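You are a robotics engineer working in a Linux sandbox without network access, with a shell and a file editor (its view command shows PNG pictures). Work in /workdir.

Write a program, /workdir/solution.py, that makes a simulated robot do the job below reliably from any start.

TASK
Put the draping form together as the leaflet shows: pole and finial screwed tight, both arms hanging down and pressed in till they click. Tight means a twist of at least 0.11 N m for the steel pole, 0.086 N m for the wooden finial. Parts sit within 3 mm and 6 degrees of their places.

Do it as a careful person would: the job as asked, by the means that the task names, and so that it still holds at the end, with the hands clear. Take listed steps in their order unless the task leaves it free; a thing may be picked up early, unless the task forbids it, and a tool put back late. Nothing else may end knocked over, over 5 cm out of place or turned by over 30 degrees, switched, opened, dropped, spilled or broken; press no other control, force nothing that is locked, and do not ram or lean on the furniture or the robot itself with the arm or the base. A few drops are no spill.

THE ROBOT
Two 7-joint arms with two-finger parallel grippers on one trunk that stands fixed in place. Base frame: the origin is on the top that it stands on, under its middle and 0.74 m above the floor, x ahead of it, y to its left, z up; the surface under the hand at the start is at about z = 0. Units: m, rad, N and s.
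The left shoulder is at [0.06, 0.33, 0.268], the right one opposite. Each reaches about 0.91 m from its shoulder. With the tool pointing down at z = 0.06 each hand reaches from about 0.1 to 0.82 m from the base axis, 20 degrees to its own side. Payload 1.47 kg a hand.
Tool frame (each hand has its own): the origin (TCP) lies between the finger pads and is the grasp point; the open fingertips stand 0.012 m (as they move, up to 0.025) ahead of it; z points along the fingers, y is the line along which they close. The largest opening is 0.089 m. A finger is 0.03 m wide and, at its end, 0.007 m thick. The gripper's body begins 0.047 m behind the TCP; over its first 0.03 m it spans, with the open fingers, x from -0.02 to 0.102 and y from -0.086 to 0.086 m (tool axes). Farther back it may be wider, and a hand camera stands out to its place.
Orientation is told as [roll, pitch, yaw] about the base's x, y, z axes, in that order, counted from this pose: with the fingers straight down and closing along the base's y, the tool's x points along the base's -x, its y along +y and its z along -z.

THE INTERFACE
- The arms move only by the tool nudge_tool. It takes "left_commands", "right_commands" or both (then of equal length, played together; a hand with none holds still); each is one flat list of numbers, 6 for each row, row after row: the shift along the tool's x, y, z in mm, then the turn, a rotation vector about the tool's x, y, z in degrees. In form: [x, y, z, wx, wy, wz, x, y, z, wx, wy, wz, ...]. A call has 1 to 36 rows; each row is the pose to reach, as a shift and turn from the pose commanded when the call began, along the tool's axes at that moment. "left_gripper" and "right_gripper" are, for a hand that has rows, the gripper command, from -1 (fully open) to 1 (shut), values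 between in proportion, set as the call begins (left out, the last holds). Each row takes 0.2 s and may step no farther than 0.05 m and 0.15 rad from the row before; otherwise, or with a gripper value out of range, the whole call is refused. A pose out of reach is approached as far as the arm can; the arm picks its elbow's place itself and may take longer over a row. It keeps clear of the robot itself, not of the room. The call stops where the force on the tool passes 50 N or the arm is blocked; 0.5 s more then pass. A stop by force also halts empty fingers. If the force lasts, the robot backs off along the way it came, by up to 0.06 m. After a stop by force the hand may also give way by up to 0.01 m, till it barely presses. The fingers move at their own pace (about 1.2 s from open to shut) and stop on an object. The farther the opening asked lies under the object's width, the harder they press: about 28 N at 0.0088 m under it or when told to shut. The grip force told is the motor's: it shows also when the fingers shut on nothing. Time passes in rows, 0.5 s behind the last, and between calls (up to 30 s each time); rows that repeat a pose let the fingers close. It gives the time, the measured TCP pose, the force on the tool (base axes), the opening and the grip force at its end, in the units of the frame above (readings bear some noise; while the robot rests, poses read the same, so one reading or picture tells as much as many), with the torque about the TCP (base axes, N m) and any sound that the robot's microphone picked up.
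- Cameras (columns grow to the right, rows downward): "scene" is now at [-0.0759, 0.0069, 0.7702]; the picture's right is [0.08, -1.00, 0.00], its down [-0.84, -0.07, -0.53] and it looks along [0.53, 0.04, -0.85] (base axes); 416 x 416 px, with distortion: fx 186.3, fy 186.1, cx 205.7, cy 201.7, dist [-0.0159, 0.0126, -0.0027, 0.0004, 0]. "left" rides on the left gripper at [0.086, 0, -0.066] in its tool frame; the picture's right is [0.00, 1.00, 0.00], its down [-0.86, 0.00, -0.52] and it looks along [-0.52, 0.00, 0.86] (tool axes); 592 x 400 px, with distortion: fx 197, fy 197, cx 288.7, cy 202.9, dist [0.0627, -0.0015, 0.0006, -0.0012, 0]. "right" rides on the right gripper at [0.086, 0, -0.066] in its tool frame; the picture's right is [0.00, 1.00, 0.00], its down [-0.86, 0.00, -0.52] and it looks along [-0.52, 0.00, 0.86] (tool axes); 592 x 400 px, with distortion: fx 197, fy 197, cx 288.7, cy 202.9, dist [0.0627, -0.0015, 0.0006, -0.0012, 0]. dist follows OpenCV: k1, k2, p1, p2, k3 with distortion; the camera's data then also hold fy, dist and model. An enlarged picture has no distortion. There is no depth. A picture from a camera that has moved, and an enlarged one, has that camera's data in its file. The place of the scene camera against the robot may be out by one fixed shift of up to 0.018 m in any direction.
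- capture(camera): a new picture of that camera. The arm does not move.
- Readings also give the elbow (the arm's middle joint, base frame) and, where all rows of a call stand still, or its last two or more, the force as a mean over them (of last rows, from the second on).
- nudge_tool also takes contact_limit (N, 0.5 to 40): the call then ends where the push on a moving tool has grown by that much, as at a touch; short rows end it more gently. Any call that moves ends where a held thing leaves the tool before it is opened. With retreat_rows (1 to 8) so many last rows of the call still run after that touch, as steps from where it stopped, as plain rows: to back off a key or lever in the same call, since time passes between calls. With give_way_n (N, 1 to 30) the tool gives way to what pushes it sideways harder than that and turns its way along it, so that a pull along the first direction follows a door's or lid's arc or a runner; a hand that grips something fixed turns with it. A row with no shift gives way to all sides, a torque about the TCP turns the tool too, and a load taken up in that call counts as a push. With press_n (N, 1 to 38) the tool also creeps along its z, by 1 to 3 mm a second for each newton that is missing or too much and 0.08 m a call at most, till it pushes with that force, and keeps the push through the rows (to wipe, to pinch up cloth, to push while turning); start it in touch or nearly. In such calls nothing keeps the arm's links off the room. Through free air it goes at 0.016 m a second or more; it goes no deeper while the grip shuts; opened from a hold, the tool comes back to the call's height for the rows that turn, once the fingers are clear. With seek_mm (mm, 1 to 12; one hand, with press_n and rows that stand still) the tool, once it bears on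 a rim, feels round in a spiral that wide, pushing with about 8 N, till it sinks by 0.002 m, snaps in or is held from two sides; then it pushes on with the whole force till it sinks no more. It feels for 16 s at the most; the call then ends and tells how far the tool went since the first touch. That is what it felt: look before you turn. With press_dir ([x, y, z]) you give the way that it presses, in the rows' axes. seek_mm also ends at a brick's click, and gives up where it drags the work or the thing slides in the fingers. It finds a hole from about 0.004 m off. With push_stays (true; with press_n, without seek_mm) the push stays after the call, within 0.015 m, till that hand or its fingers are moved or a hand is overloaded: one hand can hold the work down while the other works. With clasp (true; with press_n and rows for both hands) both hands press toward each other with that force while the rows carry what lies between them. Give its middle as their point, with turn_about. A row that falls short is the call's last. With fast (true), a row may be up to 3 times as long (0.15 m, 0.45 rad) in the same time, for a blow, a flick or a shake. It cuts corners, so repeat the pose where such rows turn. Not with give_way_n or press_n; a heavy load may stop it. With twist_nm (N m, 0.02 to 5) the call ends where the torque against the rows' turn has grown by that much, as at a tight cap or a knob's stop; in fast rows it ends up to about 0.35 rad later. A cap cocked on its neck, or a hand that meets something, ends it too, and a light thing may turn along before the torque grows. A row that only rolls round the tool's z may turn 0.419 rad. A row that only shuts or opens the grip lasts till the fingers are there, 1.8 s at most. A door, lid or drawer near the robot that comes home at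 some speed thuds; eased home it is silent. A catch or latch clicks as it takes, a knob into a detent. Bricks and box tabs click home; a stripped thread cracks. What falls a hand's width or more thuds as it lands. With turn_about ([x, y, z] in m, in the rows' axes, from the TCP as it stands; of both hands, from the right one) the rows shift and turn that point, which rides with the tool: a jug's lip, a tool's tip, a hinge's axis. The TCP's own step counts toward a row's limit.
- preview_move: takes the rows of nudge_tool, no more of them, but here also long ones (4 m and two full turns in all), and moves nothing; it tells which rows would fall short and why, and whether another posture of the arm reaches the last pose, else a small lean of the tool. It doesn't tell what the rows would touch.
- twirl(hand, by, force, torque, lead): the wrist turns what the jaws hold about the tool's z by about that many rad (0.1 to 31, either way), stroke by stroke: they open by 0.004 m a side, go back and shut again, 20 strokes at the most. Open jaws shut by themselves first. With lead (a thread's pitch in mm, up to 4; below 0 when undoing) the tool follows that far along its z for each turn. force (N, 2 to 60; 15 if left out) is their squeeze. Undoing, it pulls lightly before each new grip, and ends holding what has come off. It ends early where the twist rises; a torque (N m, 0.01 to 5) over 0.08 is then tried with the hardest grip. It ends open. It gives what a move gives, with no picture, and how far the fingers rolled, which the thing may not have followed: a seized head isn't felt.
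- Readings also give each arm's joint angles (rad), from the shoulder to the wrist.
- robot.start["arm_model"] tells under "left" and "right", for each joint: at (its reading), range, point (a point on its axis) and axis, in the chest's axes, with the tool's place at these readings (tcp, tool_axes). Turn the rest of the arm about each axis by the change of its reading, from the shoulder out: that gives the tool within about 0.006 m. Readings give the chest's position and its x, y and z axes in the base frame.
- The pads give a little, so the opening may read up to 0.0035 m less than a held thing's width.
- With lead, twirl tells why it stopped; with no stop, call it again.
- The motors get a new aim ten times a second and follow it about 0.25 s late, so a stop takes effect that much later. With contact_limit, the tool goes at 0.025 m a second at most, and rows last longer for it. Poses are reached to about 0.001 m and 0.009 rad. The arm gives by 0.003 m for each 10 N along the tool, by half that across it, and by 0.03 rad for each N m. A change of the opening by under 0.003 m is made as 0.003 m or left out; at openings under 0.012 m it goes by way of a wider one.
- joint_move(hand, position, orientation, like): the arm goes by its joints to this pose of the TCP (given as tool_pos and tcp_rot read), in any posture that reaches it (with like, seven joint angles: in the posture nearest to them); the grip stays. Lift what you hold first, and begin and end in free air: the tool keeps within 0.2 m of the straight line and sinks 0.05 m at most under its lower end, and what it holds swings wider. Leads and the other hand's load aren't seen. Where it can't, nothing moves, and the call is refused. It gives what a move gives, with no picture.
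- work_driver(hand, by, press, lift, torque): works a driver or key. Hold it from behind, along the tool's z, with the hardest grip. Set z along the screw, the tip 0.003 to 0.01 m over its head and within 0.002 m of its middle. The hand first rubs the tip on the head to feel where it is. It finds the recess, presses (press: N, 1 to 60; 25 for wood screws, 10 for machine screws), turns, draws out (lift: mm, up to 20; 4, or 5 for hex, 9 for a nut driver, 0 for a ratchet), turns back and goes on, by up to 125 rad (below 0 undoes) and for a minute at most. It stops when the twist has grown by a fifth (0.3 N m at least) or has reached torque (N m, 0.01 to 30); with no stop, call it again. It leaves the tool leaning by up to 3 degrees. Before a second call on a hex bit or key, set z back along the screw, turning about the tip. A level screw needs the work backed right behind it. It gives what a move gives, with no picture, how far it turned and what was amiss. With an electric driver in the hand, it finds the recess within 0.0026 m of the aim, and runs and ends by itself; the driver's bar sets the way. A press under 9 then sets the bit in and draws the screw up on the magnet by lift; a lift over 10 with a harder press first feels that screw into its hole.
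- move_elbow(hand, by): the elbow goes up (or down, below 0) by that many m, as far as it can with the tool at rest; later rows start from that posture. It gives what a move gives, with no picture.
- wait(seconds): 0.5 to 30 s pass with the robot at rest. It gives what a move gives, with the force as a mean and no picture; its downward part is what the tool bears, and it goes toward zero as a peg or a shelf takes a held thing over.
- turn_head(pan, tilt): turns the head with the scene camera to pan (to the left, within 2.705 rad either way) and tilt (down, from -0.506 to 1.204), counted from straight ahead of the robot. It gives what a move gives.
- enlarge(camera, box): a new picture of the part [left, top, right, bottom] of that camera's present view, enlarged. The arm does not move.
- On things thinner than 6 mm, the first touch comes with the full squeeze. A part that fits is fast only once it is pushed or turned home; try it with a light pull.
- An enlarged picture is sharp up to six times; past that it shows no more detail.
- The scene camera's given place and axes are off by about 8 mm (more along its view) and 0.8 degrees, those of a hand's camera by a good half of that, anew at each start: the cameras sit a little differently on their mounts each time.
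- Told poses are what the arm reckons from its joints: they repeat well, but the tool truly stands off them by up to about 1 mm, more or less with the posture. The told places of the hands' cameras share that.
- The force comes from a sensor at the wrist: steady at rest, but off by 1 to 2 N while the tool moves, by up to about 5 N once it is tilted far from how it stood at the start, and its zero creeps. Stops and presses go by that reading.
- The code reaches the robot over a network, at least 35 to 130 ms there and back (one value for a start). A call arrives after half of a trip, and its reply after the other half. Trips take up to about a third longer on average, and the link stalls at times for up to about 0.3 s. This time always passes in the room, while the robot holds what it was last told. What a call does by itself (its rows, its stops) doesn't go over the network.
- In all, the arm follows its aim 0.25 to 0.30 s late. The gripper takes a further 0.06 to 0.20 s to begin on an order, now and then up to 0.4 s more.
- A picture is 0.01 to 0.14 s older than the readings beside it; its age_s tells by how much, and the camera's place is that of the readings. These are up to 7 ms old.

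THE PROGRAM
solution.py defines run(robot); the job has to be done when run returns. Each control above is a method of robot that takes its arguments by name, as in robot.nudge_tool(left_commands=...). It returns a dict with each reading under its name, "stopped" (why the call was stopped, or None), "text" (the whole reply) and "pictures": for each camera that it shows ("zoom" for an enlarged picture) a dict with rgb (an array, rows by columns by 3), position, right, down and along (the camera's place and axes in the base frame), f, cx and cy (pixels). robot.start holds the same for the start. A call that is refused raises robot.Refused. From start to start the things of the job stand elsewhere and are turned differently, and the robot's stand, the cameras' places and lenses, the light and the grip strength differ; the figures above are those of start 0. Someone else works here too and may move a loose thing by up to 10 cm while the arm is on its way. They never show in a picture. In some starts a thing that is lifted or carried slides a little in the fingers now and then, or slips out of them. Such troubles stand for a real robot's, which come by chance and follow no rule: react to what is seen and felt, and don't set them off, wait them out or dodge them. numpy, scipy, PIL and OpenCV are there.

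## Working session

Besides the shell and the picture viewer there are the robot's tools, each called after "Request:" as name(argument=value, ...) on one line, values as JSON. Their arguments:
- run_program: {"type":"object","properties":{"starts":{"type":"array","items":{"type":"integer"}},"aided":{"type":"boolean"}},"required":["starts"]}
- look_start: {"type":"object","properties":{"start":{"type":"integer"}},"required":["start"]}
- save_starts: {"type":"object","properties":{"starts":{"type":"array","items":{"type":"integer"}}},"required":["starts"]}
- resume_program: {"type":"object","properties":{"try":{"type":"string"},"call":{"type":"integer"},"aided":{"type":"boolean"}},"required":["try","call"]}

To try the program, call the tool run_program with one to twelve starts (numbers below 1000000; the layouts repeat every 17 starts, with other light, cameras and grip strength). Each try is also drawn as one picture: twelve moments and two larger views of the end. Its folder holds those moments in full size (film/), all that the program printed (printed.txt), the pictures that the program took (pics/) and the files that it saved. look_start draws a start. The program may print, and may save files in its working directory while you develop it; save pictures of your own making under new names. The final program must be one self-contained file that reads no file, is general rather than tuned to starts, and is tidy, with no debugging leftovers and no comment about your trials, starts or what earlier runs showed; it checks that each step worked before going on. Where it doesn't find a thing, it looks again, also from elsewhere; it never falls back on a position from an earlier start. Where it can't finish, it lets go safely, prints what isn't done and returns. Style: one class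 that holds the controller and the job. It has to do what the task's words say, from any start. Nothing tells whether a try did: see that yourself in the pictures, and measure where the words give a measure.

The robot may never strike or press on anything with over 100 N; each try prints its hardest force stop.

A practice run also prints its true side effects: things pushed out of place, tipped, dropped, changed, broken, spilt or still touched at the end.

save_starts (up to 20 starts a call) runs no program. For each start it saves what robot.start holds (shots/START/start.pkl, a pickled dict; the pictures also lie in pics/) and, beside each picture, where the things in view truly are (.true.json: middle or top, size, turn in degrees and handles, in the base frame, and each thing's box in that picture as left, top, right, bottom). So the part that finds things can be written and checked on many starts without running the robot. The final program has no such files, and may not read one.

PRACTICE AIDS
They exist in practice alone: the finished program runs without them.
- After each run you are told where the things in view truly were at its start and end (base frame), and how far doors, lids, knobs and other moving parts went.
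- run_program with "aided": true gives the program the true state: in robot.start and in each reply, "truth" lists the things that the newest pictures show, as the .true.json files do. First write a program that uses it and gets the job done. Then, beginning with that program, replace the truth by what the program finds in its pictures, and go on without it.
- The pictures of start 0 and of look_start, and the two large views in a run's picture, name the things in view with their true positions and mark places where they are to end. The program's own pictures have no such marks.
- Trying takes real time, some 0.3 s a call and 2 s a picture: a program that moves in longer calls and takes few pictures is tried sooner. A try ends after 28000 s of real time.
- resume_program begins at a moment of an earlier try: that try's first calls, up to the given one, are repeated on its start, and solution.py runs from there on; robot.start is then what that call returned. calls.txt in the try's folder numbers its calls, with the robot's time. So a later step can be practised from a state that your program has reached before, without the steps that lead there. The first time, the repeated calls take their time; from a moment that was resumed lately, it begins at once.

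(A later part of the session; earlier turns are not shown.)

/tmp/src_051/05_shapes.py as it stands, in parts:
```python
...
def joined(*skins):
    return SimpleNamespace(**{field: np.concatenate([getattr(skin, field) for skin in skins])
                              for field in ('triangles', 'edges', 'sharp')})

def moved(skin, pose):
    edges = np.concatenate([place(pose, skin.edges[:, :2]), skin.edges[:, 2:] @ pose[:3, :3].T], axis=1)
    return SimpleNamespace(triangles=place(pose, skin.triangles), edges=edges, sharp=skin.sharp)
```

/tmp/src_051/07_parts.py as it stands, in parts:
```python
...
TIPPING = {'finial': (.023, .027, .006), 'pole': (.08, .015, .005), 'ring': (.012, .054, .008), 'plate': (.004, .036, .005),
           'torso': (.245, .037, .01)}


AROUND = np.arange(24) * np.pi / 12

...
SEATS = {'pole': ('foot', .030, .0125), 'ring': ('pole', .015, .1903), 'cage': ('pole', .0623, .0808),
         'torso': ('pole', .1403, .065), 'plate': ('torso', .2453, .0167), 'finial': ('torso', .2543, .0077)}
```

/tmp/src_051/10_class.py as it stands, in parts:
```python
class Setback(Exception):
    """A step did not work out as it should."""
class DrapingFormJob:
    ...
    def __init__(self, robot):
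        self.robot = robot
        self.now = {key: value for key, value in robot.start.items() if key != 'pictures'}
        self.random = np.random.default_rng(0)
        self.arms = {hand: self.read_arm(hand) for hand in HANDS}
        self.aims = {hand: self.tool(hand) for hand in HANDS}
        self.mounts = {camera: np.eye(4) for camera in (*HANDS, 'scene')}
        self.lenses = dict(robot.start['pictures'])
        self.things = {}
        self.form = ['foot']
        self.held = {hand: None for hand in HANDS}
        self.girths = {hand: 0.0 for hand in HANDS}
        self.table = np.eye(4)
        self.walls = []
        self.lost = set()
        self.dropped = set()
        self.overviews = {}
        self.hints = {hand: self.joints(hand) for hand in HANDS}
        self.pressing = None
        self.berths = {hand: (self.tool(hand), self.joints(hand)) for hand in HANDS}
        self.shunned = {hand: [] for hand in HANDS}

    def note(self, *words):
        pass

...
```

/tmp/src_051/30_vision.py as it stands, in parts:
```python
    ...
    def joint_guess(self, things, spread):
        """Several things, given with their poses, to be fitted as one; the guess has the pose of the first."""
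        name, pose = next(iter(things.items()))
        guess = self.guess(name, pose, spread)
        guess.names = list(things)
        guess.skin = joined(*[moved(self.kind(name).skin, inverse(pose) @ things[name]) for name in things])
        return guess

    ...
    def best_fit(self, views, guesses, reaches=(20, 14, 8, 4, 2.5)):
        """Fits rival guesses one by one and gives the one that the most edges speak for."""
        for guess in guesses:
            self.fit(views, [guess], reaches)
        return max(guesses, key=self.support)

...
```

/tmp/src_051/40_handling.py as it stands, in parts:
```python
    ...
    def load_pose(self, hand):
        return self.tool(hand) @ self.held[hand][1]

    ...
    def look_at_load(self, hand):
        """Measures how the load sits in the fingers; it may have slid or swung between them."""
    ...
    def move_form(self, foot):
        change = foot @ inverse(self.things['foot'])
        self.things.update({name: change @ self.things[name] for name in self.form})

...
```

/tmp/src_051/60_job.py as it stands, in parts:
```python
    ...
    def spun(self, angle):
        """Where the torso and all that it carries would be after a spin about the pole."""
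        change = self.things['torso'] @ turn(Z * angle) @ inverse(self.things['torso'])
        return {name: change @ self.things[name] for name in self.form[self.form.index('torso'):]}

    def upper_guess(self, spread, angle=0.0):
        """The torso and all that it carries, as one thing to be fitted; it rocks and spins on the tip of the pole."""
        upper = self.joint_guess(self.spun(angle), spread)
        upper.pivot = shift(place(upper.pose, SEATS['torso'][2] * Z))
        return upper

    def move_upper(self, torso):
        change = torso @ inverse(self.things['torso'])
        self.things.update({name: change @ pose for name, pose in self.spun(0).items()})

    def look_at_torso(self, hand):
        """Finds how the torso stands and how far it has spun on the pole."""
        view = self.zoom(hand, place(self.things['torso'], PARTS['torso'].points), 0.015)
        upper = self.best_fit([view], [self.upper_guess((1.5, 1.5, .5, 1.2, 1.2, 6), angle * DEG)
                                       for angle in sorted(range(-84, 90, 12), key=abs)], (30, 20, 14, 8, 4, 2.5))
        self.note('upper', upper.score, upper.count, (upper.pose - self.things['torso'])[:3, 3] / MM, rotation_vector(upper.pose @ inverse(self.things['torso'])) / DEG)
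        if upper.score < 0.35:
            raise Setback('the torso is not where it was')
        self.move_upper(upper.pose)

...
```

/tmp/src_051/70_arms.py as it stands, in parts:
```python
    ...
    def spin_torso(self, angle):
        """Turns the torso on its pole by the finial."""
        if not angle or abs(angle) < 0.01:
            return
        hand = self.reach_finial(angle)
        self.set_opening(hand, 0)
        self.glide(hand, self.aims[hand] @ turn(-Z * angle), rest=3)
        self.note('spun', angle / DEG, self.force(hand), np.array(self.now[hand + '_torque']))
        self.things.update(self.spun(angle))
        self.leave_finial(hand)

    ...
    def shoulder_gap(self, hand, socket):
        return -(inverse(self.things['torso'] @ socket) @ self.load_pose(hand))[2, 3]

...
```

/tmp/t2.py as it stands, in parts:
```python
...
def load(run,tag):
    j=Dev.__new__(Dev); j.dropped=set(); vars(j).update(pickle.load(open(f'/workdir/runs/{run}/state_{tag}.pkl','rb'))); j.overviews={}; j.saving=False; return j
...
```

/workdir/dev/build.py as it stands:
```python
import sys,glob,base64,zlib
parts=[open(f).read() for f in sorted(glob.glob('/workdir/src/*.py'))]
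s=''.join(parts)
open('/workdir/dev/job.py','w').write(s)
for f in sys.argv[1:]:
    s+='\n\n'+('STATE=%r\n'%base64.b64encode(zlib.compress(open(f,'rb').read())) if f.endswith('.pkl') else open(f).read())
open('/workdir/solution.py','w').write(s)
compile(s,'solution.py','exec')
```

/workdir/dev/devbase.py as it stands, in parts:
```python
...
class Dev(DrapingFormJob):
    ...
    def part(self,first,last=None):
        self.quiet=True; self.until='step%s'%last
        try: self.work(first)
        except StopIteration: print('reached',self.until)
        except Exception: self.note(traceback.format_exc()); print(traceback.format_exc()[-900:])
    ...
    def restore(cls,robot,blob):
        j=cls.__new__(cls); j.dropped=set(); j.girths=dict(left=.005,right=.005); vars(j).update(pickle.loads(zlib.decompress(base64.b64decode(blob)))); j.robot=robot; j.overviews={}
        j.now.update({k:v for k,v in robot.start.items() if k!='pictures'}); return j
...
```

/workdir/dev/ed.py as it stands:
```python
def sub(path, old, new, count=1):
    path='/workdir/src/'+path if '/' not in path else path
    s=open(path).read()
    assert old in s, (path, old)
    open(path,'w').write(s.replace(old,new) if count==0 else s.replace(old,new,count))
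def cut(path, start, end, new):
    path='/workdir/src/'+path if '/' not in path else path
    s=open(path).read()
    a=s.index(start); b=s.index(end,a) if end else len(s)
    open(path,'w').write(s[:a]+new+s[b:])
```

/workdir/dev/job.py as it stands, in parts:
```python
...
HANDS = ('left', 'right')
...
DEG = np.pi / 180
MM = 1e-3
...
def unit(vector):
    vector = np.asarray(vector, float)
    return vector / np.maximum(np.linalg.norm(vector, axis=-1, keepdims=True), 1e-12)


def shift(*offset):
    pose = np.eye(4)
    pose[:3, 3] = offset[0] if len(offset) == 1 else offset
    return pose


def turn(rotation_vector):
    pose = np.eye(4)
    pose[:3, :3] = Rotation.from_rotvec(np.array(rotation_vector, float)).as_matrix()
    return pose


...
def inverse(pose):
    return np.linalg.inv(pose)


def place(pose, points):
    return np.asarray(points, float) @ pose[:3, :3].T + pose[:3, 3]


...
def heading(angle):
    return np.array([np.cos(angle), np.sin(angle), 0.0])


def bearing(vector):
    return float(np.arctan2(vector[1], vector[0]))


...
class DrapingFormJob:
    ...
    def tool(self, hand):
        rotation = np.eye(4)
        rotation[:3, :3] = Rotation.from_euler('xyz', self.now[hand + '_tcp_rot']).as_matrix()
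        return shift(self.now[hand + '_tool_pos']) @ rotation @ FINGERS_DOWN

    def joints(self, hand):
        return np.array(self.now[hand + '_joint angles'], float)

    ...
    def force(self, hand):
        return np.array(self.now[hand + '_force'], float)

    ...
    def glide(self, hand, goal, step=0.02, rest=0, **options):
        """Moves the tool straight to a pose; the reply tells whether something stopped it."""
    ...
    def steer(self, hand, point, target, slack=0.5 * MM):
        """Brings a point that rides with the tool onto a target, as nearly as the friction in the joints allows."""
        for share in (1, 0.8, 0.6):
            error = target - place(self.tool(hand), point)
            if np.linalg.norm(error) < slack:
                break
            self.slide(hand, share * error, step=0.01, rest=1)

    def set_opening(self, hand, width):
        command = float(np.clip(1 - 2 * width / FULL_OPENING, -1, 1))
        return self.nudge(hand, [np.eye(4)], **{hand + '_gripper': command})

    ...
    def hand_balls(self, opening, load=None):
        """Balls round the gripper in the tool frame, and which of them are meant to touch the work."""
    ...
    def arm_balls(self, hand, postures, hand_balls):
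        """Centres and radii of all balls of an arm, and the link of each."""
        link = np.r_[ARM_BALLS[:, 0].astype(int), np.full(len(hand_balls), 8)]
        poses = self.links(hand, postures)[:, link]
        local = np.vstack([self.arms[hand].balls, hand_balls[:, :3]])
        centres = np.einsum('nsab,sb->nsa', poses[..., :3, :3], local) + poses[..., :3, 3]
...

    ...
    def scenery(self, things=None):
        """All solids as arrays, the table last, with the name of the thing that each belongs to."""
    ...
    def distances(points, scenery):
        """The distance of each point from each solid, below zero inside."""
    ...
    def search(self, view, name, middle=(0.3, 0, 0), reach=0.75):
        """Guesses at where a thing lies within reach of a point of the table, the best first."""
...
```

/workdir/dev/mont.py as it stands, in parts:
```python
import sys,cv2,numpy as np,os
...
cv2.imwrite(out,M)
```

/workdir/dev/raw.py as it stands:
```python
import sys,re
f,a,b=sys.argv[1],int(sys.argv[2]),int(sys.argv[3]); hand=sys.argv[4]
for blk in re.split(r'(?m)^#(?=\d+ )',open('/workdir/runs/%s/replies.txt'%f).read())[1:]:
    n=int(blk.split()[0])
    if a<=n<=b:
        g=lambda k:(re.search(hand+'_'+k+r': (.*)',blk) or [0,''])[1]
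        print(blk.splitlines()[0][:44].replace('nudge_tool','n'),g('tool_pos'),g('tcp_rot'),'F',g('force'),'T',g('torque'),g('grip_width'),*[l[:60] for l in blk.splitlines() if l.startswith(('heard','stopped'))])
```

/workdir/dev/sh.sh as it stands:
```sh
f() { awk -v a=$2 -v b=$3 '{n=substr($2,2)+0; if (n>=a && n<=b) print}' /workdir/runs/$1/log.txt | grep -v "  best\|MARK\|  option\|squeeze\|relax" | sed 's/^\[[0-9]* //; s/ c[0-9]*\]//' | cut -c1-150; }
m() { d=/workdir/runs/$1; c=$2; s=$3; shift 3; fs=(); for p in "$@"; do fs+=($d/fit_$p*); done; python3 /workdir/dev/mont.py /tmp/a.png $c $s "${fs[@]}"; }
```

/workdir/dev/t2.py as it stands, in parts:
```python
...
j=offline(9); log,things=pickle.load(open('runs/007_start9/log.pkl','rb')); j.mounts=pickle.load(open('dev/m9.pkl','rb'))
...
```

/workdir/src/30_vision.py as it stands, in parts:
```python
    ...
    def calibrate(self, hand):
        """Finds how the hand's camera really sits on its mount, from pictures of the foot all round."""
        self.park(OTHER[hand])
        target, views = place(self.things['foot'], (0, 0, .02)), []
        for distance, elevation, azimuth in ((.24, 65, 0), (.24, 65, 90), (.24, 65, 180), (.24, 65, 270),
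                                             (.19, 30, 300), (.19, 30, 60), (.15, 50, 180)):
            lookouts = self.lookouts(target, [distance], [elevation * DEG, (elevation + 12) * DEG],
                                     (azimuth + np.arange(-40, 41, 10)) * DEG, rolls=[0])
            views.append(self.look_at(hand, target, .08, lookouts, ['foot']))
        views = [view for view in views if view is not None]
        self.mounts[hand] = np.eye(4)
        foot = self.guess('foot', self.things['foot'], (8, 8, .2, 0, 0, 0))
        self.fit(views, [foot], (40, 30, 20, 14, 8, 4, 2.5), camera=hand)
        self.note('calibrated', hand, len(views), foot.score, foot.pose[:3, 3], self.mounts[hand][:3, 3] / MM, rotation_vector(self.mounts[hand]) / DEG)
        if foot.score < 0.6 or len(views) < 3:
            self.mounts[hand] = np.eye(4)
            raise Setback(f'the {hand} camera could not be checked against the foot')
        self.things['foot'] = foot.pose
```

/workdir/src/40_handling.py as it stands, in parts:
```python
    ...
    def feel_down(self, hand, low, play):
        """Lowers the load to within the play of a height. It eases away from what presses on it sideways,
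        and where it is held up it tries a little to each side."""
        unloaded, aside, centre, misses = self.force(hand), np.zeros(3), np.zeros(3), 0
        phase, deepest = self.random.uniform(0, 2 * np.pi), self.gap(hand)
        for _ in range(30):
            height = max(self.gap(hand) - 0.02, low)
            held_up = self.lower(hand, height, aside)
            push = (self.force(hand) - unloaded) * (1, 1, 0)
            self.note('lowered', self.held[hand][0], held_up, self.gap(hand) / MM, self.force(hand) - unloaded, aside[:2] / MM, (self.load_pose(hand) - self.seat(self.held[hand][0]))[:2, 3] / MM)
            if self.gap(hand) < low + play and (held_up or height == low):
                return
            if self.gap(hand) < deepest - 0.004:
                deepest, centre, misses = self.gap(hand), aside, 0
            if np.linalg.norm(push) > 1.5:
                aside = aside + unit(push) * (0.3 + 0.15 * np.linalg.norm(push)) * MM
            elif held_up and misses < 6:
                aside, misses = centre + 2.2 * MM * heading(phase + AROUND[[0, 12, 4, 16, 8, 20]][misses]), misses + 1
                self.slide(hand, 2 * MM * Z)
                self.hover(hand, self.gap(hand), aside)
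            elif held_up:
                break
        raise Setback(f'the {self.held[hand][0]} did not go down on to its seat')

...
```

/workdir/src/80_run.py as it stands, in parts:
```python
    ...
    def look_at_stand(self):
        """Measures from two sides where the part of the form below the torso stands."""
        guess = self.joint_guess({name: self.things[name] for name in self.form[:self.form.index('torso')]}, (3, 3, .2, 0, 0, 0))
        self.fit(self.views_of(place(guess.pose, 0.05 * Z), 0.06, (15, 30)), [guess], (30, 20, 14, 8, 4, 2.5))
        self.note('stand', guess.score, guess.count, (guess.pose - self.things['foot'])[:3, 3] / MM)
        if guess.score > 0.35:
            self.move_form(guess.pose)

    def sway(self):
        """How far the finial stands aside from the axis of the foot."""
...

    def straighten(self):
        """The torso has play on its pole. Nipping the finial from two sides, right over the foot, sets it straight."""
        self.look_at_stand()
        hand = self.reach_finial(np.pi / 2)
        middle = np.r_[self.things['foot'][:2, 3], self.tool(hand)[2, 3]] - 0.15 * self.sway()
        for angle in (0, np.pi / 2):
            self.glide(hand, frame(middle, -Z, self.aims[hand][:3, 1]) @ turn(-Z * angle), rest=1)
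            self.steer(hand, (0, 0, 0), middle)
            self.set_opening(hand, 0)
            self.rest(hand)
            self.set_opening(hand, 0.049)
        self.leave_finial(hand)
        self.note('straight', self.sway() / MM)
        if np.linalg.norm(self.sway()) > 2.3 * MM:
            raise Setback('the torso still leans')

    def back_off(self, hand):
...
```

```bash
cd /workdir; source dev/sh.sh; ls runs/051_start106 | grep "fit_07[0-3]" | tr '\n' ' '; python3 /workdir/dev/mont.py /tmp/a.png 3 0.75 runs/051_start106/fit_0707* $(ls runs/051_start106/fit_0712* | tail -1) $(ls runs/051_start106/fit_0720* | tail -2) runs/051_start106/fit_0726* runs/051_start106/fit_0730*; python3 dev/raw.py 051_start106 720 737 right | cut -c1-150;  python3 dev/raw.py 051_start106 720 727 left | cut -c1-150
```

```text
fit_0707_221_b.jpg fit_0712_222_b.jpg fit_0712_223_0.jpg fit_0720_224_b.jpg fit_0720_225_b.jpg fit_0720_226_0.jpg fit_0720_226_1.jpg fit_0726_227_b.jpg fit_0730_228_b.jpg 720 enlarge {'camera': 'left', 'box': [250,    F  T  
721 n {'contact_limit': 5} [0.4131, 0.1261, 0.3524] [3.016, 1.55, 2.707] F [7.1, 3.4, -3.0] T [0.15, 0.38, 0.81] 0.023
722 n {} [0.4131, 0.1261, 0.3524] [3.014, 1.55, 2.707] F [7.1, 3.3, -3.1] T [0.16, 0.39, 0.81] 0.023
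723 n {} [0.4129, 0.1269, 0.3521] [3.012, 1.55, 2.704] F [7.4, 3.3, -3.3] T [0.17, 0.41, 0.83] 0.023
724 n {} [0.4124, 0.1288, 0.352] [3.018, 1.55, 2.705] F [7.2, 3.3, -3.2] T [0.16, 0.39, 0.81] 0.023
725 n {'contact_limit': 2.5} [0.4073, 0.1289, 0.3514] [3.035, 1.55, 2.724] F [7.2, 3.2, -3.1] T [0.15, 0.38, 0.8] 0.023 stopped in row 5 (right hand):
726 enlarge {'camera': 'left', 'box': [247,    F  T  
727 n {'left_gripper': -0.101123595 [0.4073, 0.1289, 0.3515] [3.019, 1.55, 2.709] F [7.2, 3.2, -3.2] T [0.16, 0.39, 0.81] 0.023
728 joint_move {'hand': 'left', 'position':  [0.4072, 0.129, 0.3515] [3.018, 1.55, 2.709] F [7.2, 3.2, -3.1] T [0.15, 0.39, 0.8] 0.023
729 n {} [0.4073, 0.1288, 0.3515] [3.019, 1.55, 2.709] F [7.3, 3.2, -3.1] T [0.16, 0.39, 0.8] 0.023
730 enlarge {'camera': 'left', 'box': [24, 0   F  T  
731 n {} [0.4072, 0.1289, 0.3513] [3.033, 1.55, 2.722] F [7.3, 3.3, -3.2] T [0.16, 0.4, 0.81] 0.023
732 n {'contact_limit': 4} [0.4073, 0.1288, 0.3515] [3.019, 1.55, 2.709] F [7.3, 3.3, -3.2] T [0.16, 0.39, 0.81] 0.023
733 n {} [0.4074, 0.1289, 0.3515] [3.019, 1.55, 2.709] F [7.3, 3.3, -3.1] T [0.16, 0.39, 0.82] 0.023
734 n {} [0.4073, 0.1289, 0.3515] [3.02, 1.55, 2.711] F [7.4, 3.3, -3.2] T [0.16, 0.4, 0.81] 0.023
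735 n {} [0.4074, 0.1289, 0.3515] [3.02, 1.55, 2.709] F [7.4, 3.4, -3.1] T [0.15, 0.39, 0.82] 0.023
736 n {'left_gripper': 1.0} [0.4073, 0.1289, 0.3515] [3.019, 1.55, 2.71] F [7.3, 3.2, -3.1] T [0.15, 0.39, 0.81] 0.023
737 n {} [0.407, 0.1285, 0.3521] [3.028, 1.552, 2.717] F [9.4, 3.0, -4.3] T [0.14, 0.36, 0.79] 0.023
720 enlarge {'camera': 'left', 'box': [250,    F  T  
721 n {'contact_limit': 5} [0.4083, 0.2073, 0.4445] [-0.004, -0.415, -2.094] F [0.9, -0.4, 0.7] T [0.06, 0.09, -0.04] 0.0457
722 n {} [0.4083, 0.2073, 0.4445] [-0.004, -0.415, -2.094] F [0.8, -0.5, 0.7] T [0.07, 0.08, -0.05] 0.0457
723 n {} [0.4083, 0.2073, 0.4445] [-0.004, -0.415, -2.094] F [0.8, -0.4, 0.7] T [0.06, 0.07, -0.04] 0.0457
724 n {} [0.4083, 0.2073, 0.4445] [-0.004, -0.415, -2.094] F [0.8, -0.4, 0.6] T [0.05, 0.08, -0.04] 0.0457
725 n {'contact_limit': 2.5} [0.4083, 0.2073, 0.4445] [-0.004, -0.415, -2.094] F [0.9, -0.4, 0.6] T [0.05, 0.1, -0.05] 0.0457 stopped in row 5 (right 
726 enlarge {'camera': 'left', 'box': [247,    F  T  
727 n {'left_gripper': -0.101123595 [0.4083, 0.2073, 0.4445] [-0.004, -0.415, -2.094] F [0.9, -0.4, 0.6] T [0.05, 0.1, -0.05] 0.049
```

View /tmp/a.png

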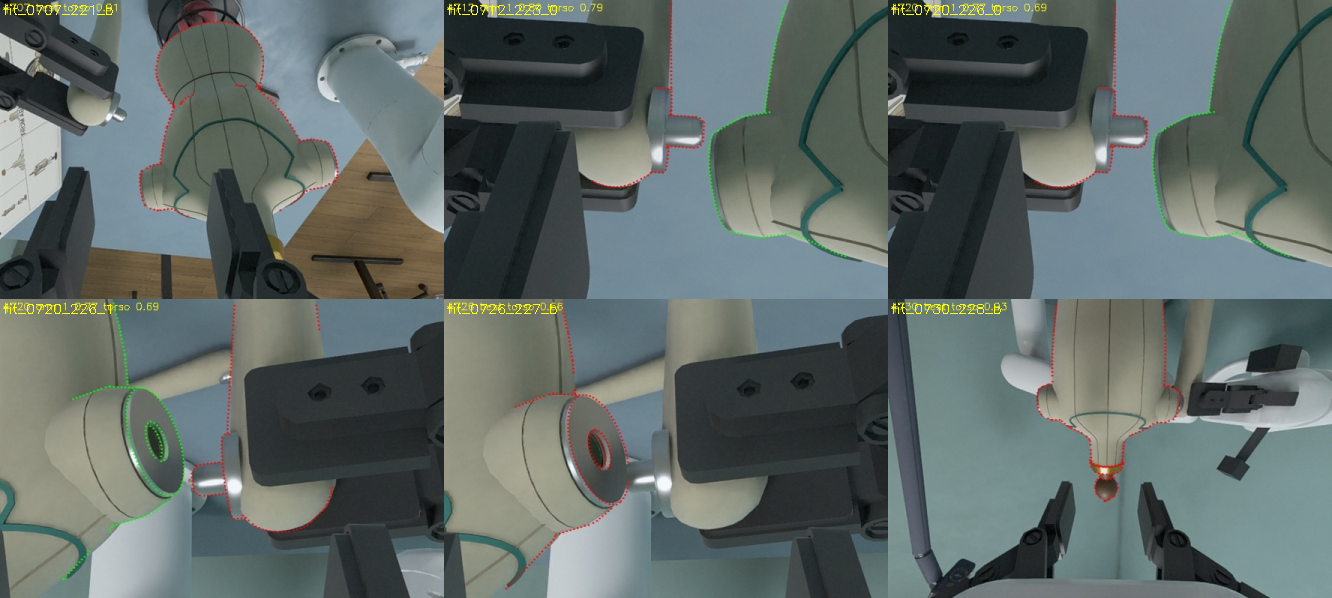

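```bash
cd /workdir; source dev/sh.sh; f 051_start106 596 708 | cut -c1-150 | grep -v twirl; grep -A3 "^#71[3-9]\|^#72[1-5]" runs/051_start106/replies.txt | grep -i "short\|stopped\|reach" | cut -c1-260 | head; grep -n "def present" -A8 src/70_arms.py; grep -n "def enter_peg" -A32 src/70_arms.py
```

```text
#621 finial twists [0 0 0.02 0.13 0.14 0.16]
#624 upper 0.7422 379 [0.2616 0.3034 -0.0633] [-0.29 0.35 -64.70]
#633 refresh 0.8443 246 [3.07 1.32 -0.01] []
#641 inspected arm 1 [0.7907 0.7813 0.4147 0.4115 0.811 0.7721 0.4784 0.4406 0] 0.6691 [0.2758 -0.1996 0.027] [-0.1939 -0.1222 0.9734]
#641   spin right 2.623 -1.833 0
#641   spin left 0.7428 None None
#647 upper 0.7102 428 [0.1163 -0.0813 -0.0341] [0.0286 -0.0034 0.064]
#650 spun -105 [-0.20 -0.50 1.10] [-0.02 -0.03 -0.02]
#653 upper 0.7305 422 [1.05 1.32 0.01] [0.076 -0.1169 -0.0362]
#659 close look arm 1 0.9315 0.9315 192 [-3.39 -2.11 -1.55]
#661 close look arm 1 0.9294 0.9205 384 [0.0143 -0.1413 0.0092]
#664 closed arm 1 0.023 27.8 [0.10 -0.20 1.20]
#666 load arm 1 0.9258 167 [0.06 -0.98 1.03] [0.1339 -0.325 0.2101]
#667   hand over 30 [2.79 3.06 3.25 3.32]
#671 load arm 1 0.8758 167 [0.13 1.74 -0.73] [-0.6283 -0.1432 0.2477]
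#675 roll 40.95 44.16 [0.0014 0.0277 0.2821]
#675 peg 0.6829 123 -0.7269 [-0.0149 0.0077 0.2058]
#675 REFUSED False [-0.91 -0.43 0.98 1.60 1.09 1.49 -0.86] [-0.68 0.17 0.91 2.31 1.92 1.65 -2.40]
#675 REFUSED False [-0.91 -0.43 0.98 1.60 1.09 1.49 -0.86] [-0.68 0.17 0.91 2.31 1.92 1.65 -2.40]
#675 REFUSED True [-0.91 -0.43 0.98 1.60 1.09 1.49 -0.86] [-0.68 0.17 0.91 2.31 1.92 1.65 -2.40]
#688 taker sees 0.8315 141 [0.68 -1.43 -2.60]
#691 closed arm 1 0.023 28.1 [6.40 4.80 -0.80]
#695 handed 0.7937 232 [0.85 -1.20 1.14] [-0.246 0.5762 -0.2377]
#699 load arm 1 0.7619 42 [-3.01 1.03 0.48] [-1.18 -1.12 -0.02]
#707 upper 0.9103 171 [-0.1842 -0.7142 -0.0553] [0.47 -0.26 49.14]
135:    def present(self, hand, socket, gap, aside=(0, 0)):
136-        """Brings the held arm's peg on to a socket's axis, with this gap between the shoulders."""
137-        goal, hold = self.things['torso'] @ socket @ shift(*aside, -gap), self.held[hand][1]
138-        if self.glide(hand, goal @ inverse(hold), step=0.01, rest=1, contact_limit=5)['stopped']:
139-            raise Setback('the arm met something on its way to the socket')
140-        self.steer(hand, place(hold, 0.009 * Z), place(goal, 0.009 * Z), 0.3 * MM)
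141-
142-    def watch_socket(self, hand, socket, views):
143-        """Takes a hand's camera to the side of a socket, well round from earlier views; tells whether it got there."""
183:    def enter_peg(self, hand, socket):
184-        """Slips the peg lightly into its socket, and sees whether it went in or pushed the torso aside.
185-
186-        How deep it got on the bevel tells how far off it was, and so where to try next."""
187-        spots = np.mgrid[-3:3.1:0.25, -3:3.1:0.25].reshape(2, -1).T * MM
188-        belief = np.exp(-0.5 * ((spots / (1.5 * MM)) ** 2).sum(axis=1))
189-        for attempt in range(8):
190-            aside = spots[belief.argmax()]
191-            self.present(hand, socket, 0.013, aside)
192-            way = (self.things['torso'] @ socket)[:3, 2]
193-            self.slide(hand, 0.0095 * way, step=0.002, rest=1, contact_limit=2.5)
194-            guesses = [self.upper_guess((1, 1, .5, .5, .5, 1)) for _ in range(3)]
195-            for index, guess in enumerate(guesses):
196-                guess.pose = shift(0.003 * index * way) @ guess.pose
197-            self.move_upper(self.best_fit([self.joint_view(hand, socket)], guesses).pose)
198-            self.note('entered', aside / MM, (inverse(self.things['torso'] @ socket) @ self.load_pose(hand))[:3, 3] / MM, np.array([g.score for g in guesses]), self.force(hand))
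199-            gap = self.shoulder_gap(hand, socket) / MM
200-            if gap < 6.8 + 0.3 * min(attempt, 4):
201-                return
202-            expected = np.interp(np.linalg.norm(spots - aside, axis=1) / MM, (0.4, 0.9, 2.4), (5, 7.2, 9.3))
203-            belief *= np.exp(-0.5 * ((min(gap, 9.3) - expected) / 0.8) ** 2) + 0.01
204-            self.slide(hand, -0.006 * way)
205-        raise Setback(f'the peg of {self.held[hand][0]} did not go into its socket')
206-
207-    def shoulder_gap(self, hand, socket):
208-        return -(inverse(self.things['torso'] @ socket) @ self.load_pose(hand))[2, 3]
209-
210-    def squeeze(self, hand, seat, most):
211-        """Pushes along a socket's axis while the other hand pushes back, till the catch snaps; tells whether it did."""
212-        backer, way = OTHER[hand], seat[:3, 2]
213-        unloaded = {side: self.force(side) for side in HANDS}
214-        push = backing = 0.0
215-        snapped, pushes = False, []
```

```bash
cd /workdir; cat /tmp/t2.py | head -30; ls runs/051_start106/rec_06[5-9]* runs/051_start106/rec_070*; python3 dev/raw.py 051_start106 653 707 right | cut -c1-140 | grep -v enlarge | awk 'NR>14' ; grep -B1 -A22 "^#698 \|^#699 " runs/051_start106/replies.txt | grep -i "heard\|^#" | cut -c1-200
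```

```text
exec(open('/workdir/dev/tools.py').read())
def load(run,tag):
    j=Dev.__new__(Dev); j.dropped=set(); vars(j).update(pickle.load(open(f'/workdir/runs/{run}/state_{tag}.pkl','rb'))); j.overviews={}; j.saving=False; return j
if __name__=='__main__':
  for tag in ('step1','step5','step10'):
    j=load('029_start74',tag); n='arm 2'
    print(tag,j.awkward(n),[(round(c,1),h,round(g.penalty,1)) for c,h,g in j.pick_options(n,j.grips(n))][:8])
runs/051_start106/rec_0653.pkl
runs/051_start106/rec_0659.pkl
runs/051_start106/rec_0661.pkl
runs/051_start106/rec_0666.pkl
runs/051_start106/rec_0671.pkl
runs/051_start106/rec_0675.pkl
runs/051_start106/rec_0688.pkl
runs/051_start106/rec_0694.pkl
runs/051_start106/rec_0695.pkl
runs/051_start106/rec_0699.pkl
runs/051_start106/rec_0707.pkl
672 joint_move {'hand': 'right', 'position': [0.4367, -0.325, 0.5222] [-0.028, 0.359, -2.58] F [0.4, -0.9, 0.2] T [0.12, 0.05, 0.07] 0.0461
673 joint_move {'hand': 'right', 'position': [0.4633, 0.0055, 0.5302] [-0.306, 0.726, -2.243] F [1.8, 0.6, 0.5] T [-0.11, 0.19, 0.17] 0.0461
674 n {} [0.4632, 0.006, 0.53] [-0.305, 0.724, -2.241] F [1.7, 0.7, 0.5] T [-0.12, 0.18, 0.17] 0.0461
676 n {} [0.4623, 0.0061, 0.517] [-0.395, 0.799, -2.192] F [2.6, 1.4, 0.3] T [-0.17, 0.24, 0.29] 0.0461
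677 n {} [0.4621, 0.0054, 0.5049] [-0.49, 0.888, -2.164] F [2.9, 1.8, 0.2] T [-0.16, 0.23, 0.37] 0.0461
678 n {} [0.4617, 0.0044, 0.4938] [-0.585, 0.993, -2.159] F [3.7, 1.6, -0.1] T [-0.1, 0.24, 0.52] 0.0461
679 n {} [0.4619, 0.0043, 0.4837] [-0.696, 1.107, -2.199] F [4.0, 2.6, -0.2] T [-0.09, 0.21, 0.62] 0.0461
680 n {} [0.4617, 0.0034, 0.4735] [-0.86, 1.218, -2.309] F [4.6, 2.8, -0.6] T [0.01, 0.16, 0.74] 0.0461
681 n {} [0.4631, 0.0018, 0.4636] [-1.114, 1.323, -2.527] F [5.4, 3.4, -0.4] T [0.03, 0.09, 0.88] 0.0461
682 n {} [0.4642, 0.0011, 0.4524] [-1.648, 1.391, -3.049] F [5.8, 3.6, -0.6] T [0.11, 0.0, 0.95] 0.0461
683 n {} [0.4656, -0.0014, 0.4402] [-2.298, 1.381, 2.571] F [6.2, 3.7, -0.7] T [0.19, -0.11, 1.0] 0.0461
684 n {} [0.4676, -0.0039, 0.4271] [-2.712, 1.317, 2.131] F [6.5, 3.9, -0.9] T [0.29, -0.21, 1.01] 0.0461
685 n {} [0.4679, -0.006, 0.4127] [-2.913, 1.231, 1.88] F [6.9, 4.0, -1.1] T [0.36, -0.34, 1.03] 0.0461
686 n {} [0.4701, -0.0095, 0.3954] [-2.996, 1.15, 1.723] F [7.2, 4.0, -1.3] T [0.45, -0.43, 0.99] 0.0461
687 n {} [0.4698, 0.0185, 0.4078] [-2.996, 1.152, 1.725] F [6.9, 4.0, -1.0] T [0.4, -0.42, 0.95] 0.0461
689 n {'contact_limit': 4} [0.4709, 0.0536, 0.4215] [-2.996, 1.15, 1.725] F [7.0, 4.0, -1.1] T [0.42, -0.43, 0.97] 0.0461
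690 n {} [0.471, 0.0534, 0.4214] [-2.996, 1.152, 1.725] F [7.0, 4.0, -1.2] T [0.42, -0.43, 0.96] 0.0461
691 n {'right_gripper': 1.0} [0.4707, 0.0528, 0.4208] [-2.995, 1.15, 1.726] F [6.4, 4.8, -0.8] T [0.39, -0.32, 0.88] 0.023
692 n {'left_gripper': -0.033707865 [0.471, 0.0526, 0.4208] [-2.997, 1.152, 1.723] F [7.0, 4.0, -1.1] T [0.39, -0.43, 0.97] 0.023
693 n {} [0.471, 0.0527, 0.4208] [-2.999, 1.152, 1.723] F [7.1, 4.0, -1.0] T [0.38, -0.43, 0.97] 0.023
696 joint_move {'hand': 'left', 'position':  [0.471, 0.0525, 0.4208] [-2.999, 1.152, 1.723] F [7.1, 3.9, -0.9] T [0.36, -0.43, 0.98] 0.023
697 joint_move {'hand': 'right', 'position': [0.4178, 0.0316, 0.3512] [-1.934, 1.568, -2.802] F [6.9, 3.8, -1.8] T [0.19, 0.15, 1.17] 0.023
698 n {} [0.4177, 0.0315, 0.3511] [-2.155, 1.567, -3.025] F [6.8, 3.9, -2.0] T [0.22, 0.16, 1.17] 0.023
700 n {'contact_limit': 5} [0.395, 0.0583, 0.3535] [-2.813, 1.553, 2.62] F [7.0, 3.7, -2.2] T [0.25, 0.16, 1.17] 0.023
701 n {} [0.3951, 0.0582, 0.3535] [-2.81, 1.553, 2.623] F [7.0, 3.7, -2.2] T [0.24, 0.16, 1.17] 0.023
702 n {} [0.395, 0.057, 0.3545] [-2.806, 1.553, 2.627] F [6.9, 3.8, -2.1] T [0.23, 0.15, 1.16] 0.023
703 n {} [0.3949, 0.0579, 0.3543] [-2.815, 1.553, 2.618] F [7.0, 3.7, -2.0] T [0.23, 0.14, 1.17] 0.023
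704 joint_move {'hand': 'left', 'position':  [0.3948, 0.0579, 0.3543] [-2.808, 1.553, 2.625] F [7.0, 3.7, -2.1] T [0.23, 0.15, 1.17] 0.023
705 joint_move {'hand': 'left', 'position':  [0.3949, 0.0578, 0.3543] [-2.817, 1.553, 2.614] F [7.0, 3.6, -2.1] T [0.24, 0.15, 1.16] 0.023
706 n {} [0.3948, 0.0579, 0.3543] [-2.81, 1.554, 2.624] F [6.9, 3.7, -2.1] T [0.23, 0.16, 1.16] 0.023
#698 nudge_tool {}
#699 enlarge {'camera': 'right', 'box': [129, 185, 447, 400]}
#700 nudge_tool {'contact_limit': 5}
```

```bash
cd /workdir; cat > /tmp/clr.py <<'E'
exec(open('/tmp/t2.py').read().split("if __name__")[0])
import re,sys
run='051_start106'; j=load(run,'step9')
w,st=pickle.load(open(f'/workdir/runs/{run}/rec_0653.pkl','rb')); vars(j).update(st)
txt=open(f'/workdir/runs/{run}/replies.txt').read()
blocks=re.split(r'^#(\d+) ',txt,flags=re.M)
prev={}
for n,b in zip(blocks[1::2],blocks[2::2]):
    n=int(n)
    if not 653<=n<=707: continue
    for r in (666,695):
        if n==r: j.held=pickle.load(open(f'/workdir/runs/{run}/rec_{r:04d}.pkl','rb'))[1]['held']
    if n==692: j.held=pickle.load(open(f'/workdir/runs/{run}/rec_0695.pkl','rb'))[1]['held']
    out=[]
    for h in HANDS:
        m=re.search(h+r'_joint angles: (\[.*?\])',b)
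        if not m: continue
        q=np.array(eval(m.group(1))); p=prev.get(h,q); prev[h]=q
        if np.abs(q-p).max()<0.01: continue
        Q=p+np.linspace(0,1,30)[:,None]*(q-p)
        c,rad,link=j.arm_balls(h,Q,j.hand_balls(.046,j.held[h])[0])
        sc=j.scenery(); d=j.distances(c,sc)[:,:,np.isin(sc.names,['torso','finial'])].min(axis=2)-rad
        k=np.unravel_index(d.argmin(),d.shape); out.append((h,round(d.min()*1000),k[0],int(link[k[1]]),k[1]))
    if out and min(o[1] for o in out)<60: print(n,b.split()[0],out)
E
python3 /tmp/clr.py
```

```text
655 joint_move [('left', 23, np.int64(5), 8, np.int64(52))]
656 joint_move [('left', 50, np.int64(1), 8, np.int64(52))]
657 joint_move [('left', 52, np.int64(29), 4, np.int64(14))]
660 nudge_tool [('left', 38, np.int64(29), 4, np.int64(14))]
662 nudge_tool [('left', 37, np.int64(29), 4, np.int64(14))]
663 nudge_tool [('left', 31, np.int64(29), 4, np.int64(13))]
665 nudge_tool [('left', 31, np.int64(0), 4, np.int64(13))]
668 joint_move [('left', 51, np.int64(0), 4, np.int64(14))]
669 joint_move [('left', 32, np.int64(12), 5, np.int64(17))]
697 joint_move [('right', 47, np.int64(23), 8, np.int64(67))]
700 nudge_tool [('right', 19, np.int64(29), 8, np.int64(67))]
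704 joint_move [('left', 50, np.int64(26), 8, np.int64(55))]
705 joint_move [('left', 43, np.int64(24), 8, np.int64(53))]
```

```bash
cd /workdir; grep -n "shoulder_gap" src/*.py; python3 - <<'E'
exec(open('/workdir/dev/ed.py').read())
sub('70_arms.py','''        self.steer(hand, place(hold, 0.009 * Z), place(goal, 0.009 * Z), 0.3 * MM)
''','''        self.steer(hand, place(hold, 0.009 * Z), place(goal, 0.009 * Z), 0.3 * MM)
        if np.linalg.norm((self.load_pose(hand) - goal)[:3, 3]) > 0.0035:
            raise Setback('the socket has turned out of reach')
''')
sub('70_arms.py','''            gap = self.shoulder_gap(hand, socket) / MM
''','''            offset = (inverse(self.things['torso'] @ socket) @ self.load_pose(hand))[:3, 3] / MM
            gap = -offset[2] if np.linalg.norm(offset[:2]) < 4 else np.inf
''')
sub('70_arms.py','''    def shoulder_gap(self, hand, socket):
        return -(inverse(self.things['torso'] @ socket) @ self.load_pose(hand))[2, 3]

''','')
sub('70_arms.py','''        """Turns the torso on its pole by the finial."""''','''        """Turns the torso on its pole by the finial, holding it upright so that it does not drag the foot along."""''')
sub('70_arms.py','''        self.set_opening(hand, 0)
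        self.glide(hand, self.aims[hand] @ turn(-Z * angle), rest=3)
''','''        self.set_opening(hand, 0)
        tip = shift(self.pole_tip())
        righting = tip @ turn(np.cross(self.things['torso'][:3, 2], Z)) @ inverse(tip)
        self.glide(hand, righting @ self.aims[hand], rest=1)
        self.move_upper(righting @ self.things['torso'])
        self.note('righted', self.tool(hand)[:3, 3], self.things['foot'][:3, 3], self.force(hand))
        self.glide(hand, self.aims[hand] @ turn(-Z * angle), rest=3)
''')
sub('60_job.py','''    def upper_guess(self, spread, angle=0.0):
        """The torso and all that it carries, as one thing to be fitted; it rocks and spins on the tip of the pole."""
        upper = self.joint_guess(self.spun(angle), spread)
        upper.pivot = shift(place(upper.pose, SEATS['torso'][2] * Z))
        return upper
''','''    def pole_tip(self):
        """The point of the torso that rests on the tip of the pole, about which it rocks and spins."""
        return place(self.things['torso'], SEATS['torso'][2] * Z)

    def upper_guess(self, spread, angle=0.0, offset=np.zeros(3)):
        """The torso and all that it carries, as one thing to be fitted."""
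        upper = self.joint_guess(self.spun(angle), spread)
        upper.pose, upper.pivot = shift(offset) @ upper.pose, shift(self.pole_tip() + offset)
        return upper
''')
sub('70_arms.py','''            guesses = [self.upper_guess((1, 1, .5, .5, .5, 1)) for _ in range(3)]
            for index, guess in enumerate(guesses):
                guess.pose = shift(0.003 * index * way) @ guess.pose
''','''            guesses = [self.upper_guess((1, 1, .5, .5, .5, 1), offset=pushed * way) for pushed in (0, 0.003, 0.006)]
''')
cut('60_job.py','''        upper = self.best_fit([view], [self.upper_guess((1.5, 1.5, .5, 1.2, 1.2, 6), angle * DEG)''','''        self.note('upper',''','''        spread, reaches = (1.5, 1.5, .5, 1.2, 1.2, 6), (30, 20, 14, 8, 4, 2.5)
        upper = self.best_fit([view], [self.upper_guess(spread, angle * DEG) for angle in sorted(range(-84, 90, 12), key=abs)], reaches)
        if upper.score < 0.55:
            angles = 0, bearing((inverse(self.things['torso']) @ upper.pose)[:3, 0])
            upper = self.best_fit([view], [upper] + [self.upper_guess(spread, angle, 0.008 * heading(side))
                                                     for angle in angles for side in AROUND[::3]], reaches)
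''')
sub('80_run.py','''        if guess.score > 0.35:
            self.move_form(guess.pose)
''','''        if guess.score > 0.35:
            self.move_form(guess.pose)
            self.move_upper(shift((self.things['foot'][:3, 3] - self.pole_tip()) * (1, 1, 0)) @ self.things['torso'])
''')
sub('80_run.py','''        """The torso has play on its pole. Nipping the finial from two sides, right over the foot, sets it straight."""''',
'''        """The torso has play on its pole. Nipping the finial from two sides, right over the foot, sets it straight.

        Where it sinks back, it is set a little further over each time."""''')
sub('80_run.py','''        middle = np.r_[self.things['foot'][:2, 3], self.tool(hand)[2, 3]] - 0.15 * self.sway()
''','''        self.trim = np.clip(self.trim - 0.17 * self.sway(), -2.5 * MM, 2.5 * MM)
        middle = np.r_[self.things['foot'][:2, 3], self.tool(hand)[2, 3]] + self.trim
''')
sub('10_class.py','''        self.pressing = None
''','''        self.pressing = None
        self.trim = np.zeros(3)
''')
sub('40_handling.py','''        and where it is held up it tries a little to each side."""
        unloaded, aside, centre, misses = self.force(hand), np.zeros(3), np.zeros(3), 0
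''','''        and where it is held up it sees whether the load has slid in the fingers, and tries a little to each side."""
        unloaded, aside, centre, misses, looked = self.force(hand), np.zeros(3), np.zeros(3), 0, False
''')
sub('40_handling.py','''            if self.gap(hand) < low + play and (held_up or height == low):
''','''            if held_up and not looked and 0 < self.gap(hand) - low - play < 0.004:
                self.look_at_load(hand)
                looked = True
            if self.gap(hand) < low + play and (held_up or height == low):
''')
sub('40_handling.py','''                aside = aside + unit(push) * (0.3 + 0.15 * np.linalg.norm(push)) * MM
''','''                aside = np.clip(aside + unit(push) * (0.3 + 0.15 * np.linalg.norm(push)) * MM, -5 * MM, 5 * MM)
''')
sub('05_shapes.py','''for field in ('triangles', 'edges', 'sharp')})

def moved''','''for field in ('triangles', 'edges', 'sharp')})


def moved''')
sub('30_vision.py','''        self.things['foot'] = foot.pose

''','''        self.things['foot'] = foot.pose
''') if open('/workdir/src/30_vision.py').read().endswith('foot.pose\n\n') else None
sub('07_parts.py','''(.245, .037, .01)}


AROUND''','''(.245, .037, .01)}

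AROUND''')
E
grep -n "shoulder_gap" src/*.py; grep -h "lowered.*True" runs/0{37,41,45,51}_start*/log.txt | awk '{g=$7+0; n=$5; print n, int(g)}' | sort | uniq -c | sort -k2,2 -k3,3n | awk '{printf "%s:%s×%s  ", $2,$3,$1}'; python3 dev/at.py 051_start109 step10; python3 dev/at.py 051_start106 step11; cat dev/x3.py
```

```text
src/70_arms.py:199:            gap = self.shoulder_gap(hand, socket) / MM
src/70_arms.py:207:    def shoulder_gap(self, hand, socket):
src/70_arms.py:264:        self.note('pressed', snapped, self.shoulder_gap(hand, socket) / MM)
src/70_arms.py:267:        self.note('pressed', snapped, self.shoulder_gap(hand, socket) / MM)
cage:0×17  cage:1×3  cage:3×1  cage:72×12  cage:73×12  cage:74×3  cage:77×1  cage:80×2  finial:4×3  finial:5×15  finial:6×5  plate:0×13  pole:0×1  pole:2×7  pole:3×2  pole:4×6  pole:5×5  pole:6×3  pole:8×17  pole:9×10  ring:0×7  ring:1×14  ring:2×3  torso:0×4  torso:1×11  torso:2×2  torso:3×1  torso:5×1  1334.7 670
670 1336.5 s enlarge
671 1338.0 s joint_move
672 1339.6 s joint_move
673 1341.9 s joint_move
674 1344.6 s joint_move
1889.5 1078
1078 1891.5 s enlarge
1079 1893.1 s joint_move
1080 1895.2 s joint_move
1081 1897.4 s joint_move
1082 1899.0 s joint_move
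def run(robot):
    j=Dev.restore(robot,STATE); j.cap=3; j.quiet=True; j.berths={h:(j.tool(h),j.joints(h)) for h in HANDS}; j.aims={h:j.tool(h) for h in HANDS}
    print('opening',j.opening('right'),j.tool('right')[:3,3])
    try:
        base=shift(.53,-.12,.03); j.glide('right',j.upright('right',base[:3,3]+.04*Z))
        j.glide('right',base@turn(-X*32*DEG+Y*-12*DEG)@inverse(base)@j.upright('right',base[:3,3]),rest=1)
        j.set_opening('right',.089); j.set_opening('right',0)
    except Setback as s: print(s)
    if j.held['right']: j.things['torso']=j.fallen('torso',j.load_pose('right')); j.held['right']=None; j.dropped.add('torso')
    j.slide('right',.1*Z); j.part(7,7)
```

```bash
cd /workdir; python3 - <<'E'
exec(open('/workdir/dev/ed.py').read())
sub('70_arms.py',"self.shoulder_gap(hand, socket) / MM)","-(inverse(self.things['torso'] @ socket) @ self.load_pose(hand))[2, 3] / MM)")
E
cat > dev/x4.py <<'E'
def run(robot):
    j=Dev.restore(robot,STATE); j.cap=6; j.trim=np.zeros(3); j.berths={h:(j.tool(h),j.joints(h)) for h in HANDS}; j.aims={h:j.tool(h) for h in HANDS}
    j.part(j.stage+1,12)
E
python3 dev/build.py dev/devbase.py runs/051_start109/state_step10.pkl dev/x4.py
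```

```text
(no output)
```

Request:
resume_program(try="051_start109", call=670)

```text
start 109: the program ran to its end; ended at 1619 s after 175 calls; force stops 0; side effects: none; picture: runs/052_start109/film.png
truly, at the start (base frame, m): cast iron foot middle [0.35, 0.102, 0.022], turned -86.0 degrees; ring pincushion middle [0.271, 0.462, 0.012], turned 163.0 degrees; skirt cage middle [0.501, 0.416, 0.039], turned -114.0 degrees; linen torso middle [0.451, -0.097, 0.131], turned 17.0 degrees; neck plate middle [0.191, 0.187, 0.005], turned 3.0 degrees; steel pole middle [0.351, 0.326, 0.119], turned -129.0 degrees; wooden finial middle [0.191, 0.108, 0.015], turned 58.0 degrees; padded arm middle [0.191, -0.167, 0.016], turned 88.0 degrees; padded arm middle [0.196, -0.099, 0.016], turned 87.0 degrees; draping form leaflet middle [0.65, 0.35, 0.133], turned -100.0 degrees; peg block middle [0.332, 0.303, 0.015], turned -129.0 degrees
truly, at the end (base frame, m): cast iron foot middle [0.349, 0.101, 0.022], turned -85.0 degrees; ring pincushion middle [0.349, 0.101, 0.058], turned 119.0 degrees; skirt cage middle [0.349, 0.101, 0.131], turned -32.0 degrees; linen torso middle [0.348, 0.1, 0.302], turned -81.0 degrees; neck plate middle [0.349, 0.1, 0.42], turned 59.0 degrees; steel pole middle [0.349, 0.101, 0.133], turned -154.0 degrees; wooden finial middle [0.349, 0.1, 0.445], turned 31.0 degrees; padded arm middle [0.337, 0.175, 0.281], turned -171.0 degrees; padded arm middle [0.362, 0.026, 0.28], turned 9.0 degrees
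reached step12
```

```bash
cd /workdir; grep "righted\|spun\|upper\|stand\|straight\|SETB" runs/052_start109/log.txt | cut -c1-150; python3 dev/build.py dev/devbase.py runs/051_start106/state_step11.pkl dev/x4.py
```

```text
[1375 #693 c19] upper 0.7853 470 [0.4708 -0.1866 0.1154] [-0.172 -0.031 0.3458]
[1385 #696 c19] righted [0.3486 0.098 0.4579] [0.3501 0.1018 -0.0001] [-0.3 -0.3 -0.1]
[1393 #697 c19] spun -180 [-0.1 0.4 0] [0.16 0.01 -0.01]
[1396 #700 c23] upper 0.7372 473 [-0.03 1.43 0.08] [0.0055 -0.5681 0.3643]
[1492 #758 c41] upper 0.7854 293 [-0.0288 -0.1598 -0.0301] [-0.0775 -0.0488 -0.201]
[1526 #779 c51] upper 0.9422 225 [-0.1678 0.5966 -0.1528] [0.37 0.45 1.03]
[1559 #806 c53] upper 0.9451 293 [-0.6552 0.9026 -0.0613] [0.62 0.15 -2.12]
[1584 #824 c56] stand 0.5368 1490 [-1.92 -2.25 0.50]
[1592 #829 c61] upper 0.7652 367 [-0.0967 0.2436 -0.1677] [-0.1869 0.1401 0.3678]
[1619 #844 c66] upper 0.6275 563 [0.8075 0.0096 0.037] [0.7856 -0.3659 0.127]
[1619 #844 c66] straight [0.5774 -0.9517 0]
```

Request:
resume_program(try="051_start106", call=1078)

```text
start 106: the program ran to its end; ended at 2002 s after 72 calls; force stops 0; side effects: none; picture: runs/053_start106/film.png
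truly, at the start (base frame, m): cast iron foot middle [0.308, 0.157, 0.022], turned 129.0 degrees; ring pincushion middle [0.403, 0.336, 0.012], turned -118.0 degrees; skirt cage middle [0.438, 0.492, 0.039], turned -89.0 degrees; linen torso middle [0.399, -0.057, 0.131], turned 104.0 degrees; neck plate middle [0.17, 0.094, 0.005], turned 179.0 degrees; steel pole middle [0.269, 0.4, 0.119], turned -128.0 degrees; wooden finial middle [0.203, 0.41, 0.013], turned 92.0 degrees; padded arm middle [0.149, -0.192, 0.016], turned 90.0 degrees; padded arm middle [0.238, -0.133, 0.016], turned 30.0 degrees; peg block middle [0.251, 0.376, 0.015], turned -128.0 degrees; draping form leaflet middle [0.678, 0.25, 0.133], turned -114.0 degrees
truly, at the end (base frame, m): cast iron foot middle [0.308, 0.158, 0.022], turned 128.0 degrees; ring pincushion middle [0.308, 0.158, 0.058], turned -152.0 degrees; skirt cage middle [0.308, 0.158, 0.132], turned -36.0 degrees; linen torso middle [0.31, 0.158, 0.302], turned 97.0 degrees; neck plate middle [0.309, 0.158, 0.42], turned 11.0 degrees; steel pole middle [0.308, 0.158, 0.133], turned -170.0 degrees; wooden finial middle [0.309, 0.159, 0.445], turned 128.0 degrees; padded arm middle [0.405, 0.01, 0.016], turned 35.0 degrees; padded arm middle [0.353, -0.127, 0.01], turned 97.0 degrees
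setting the torso straight: the torso still leans
reached step12
```

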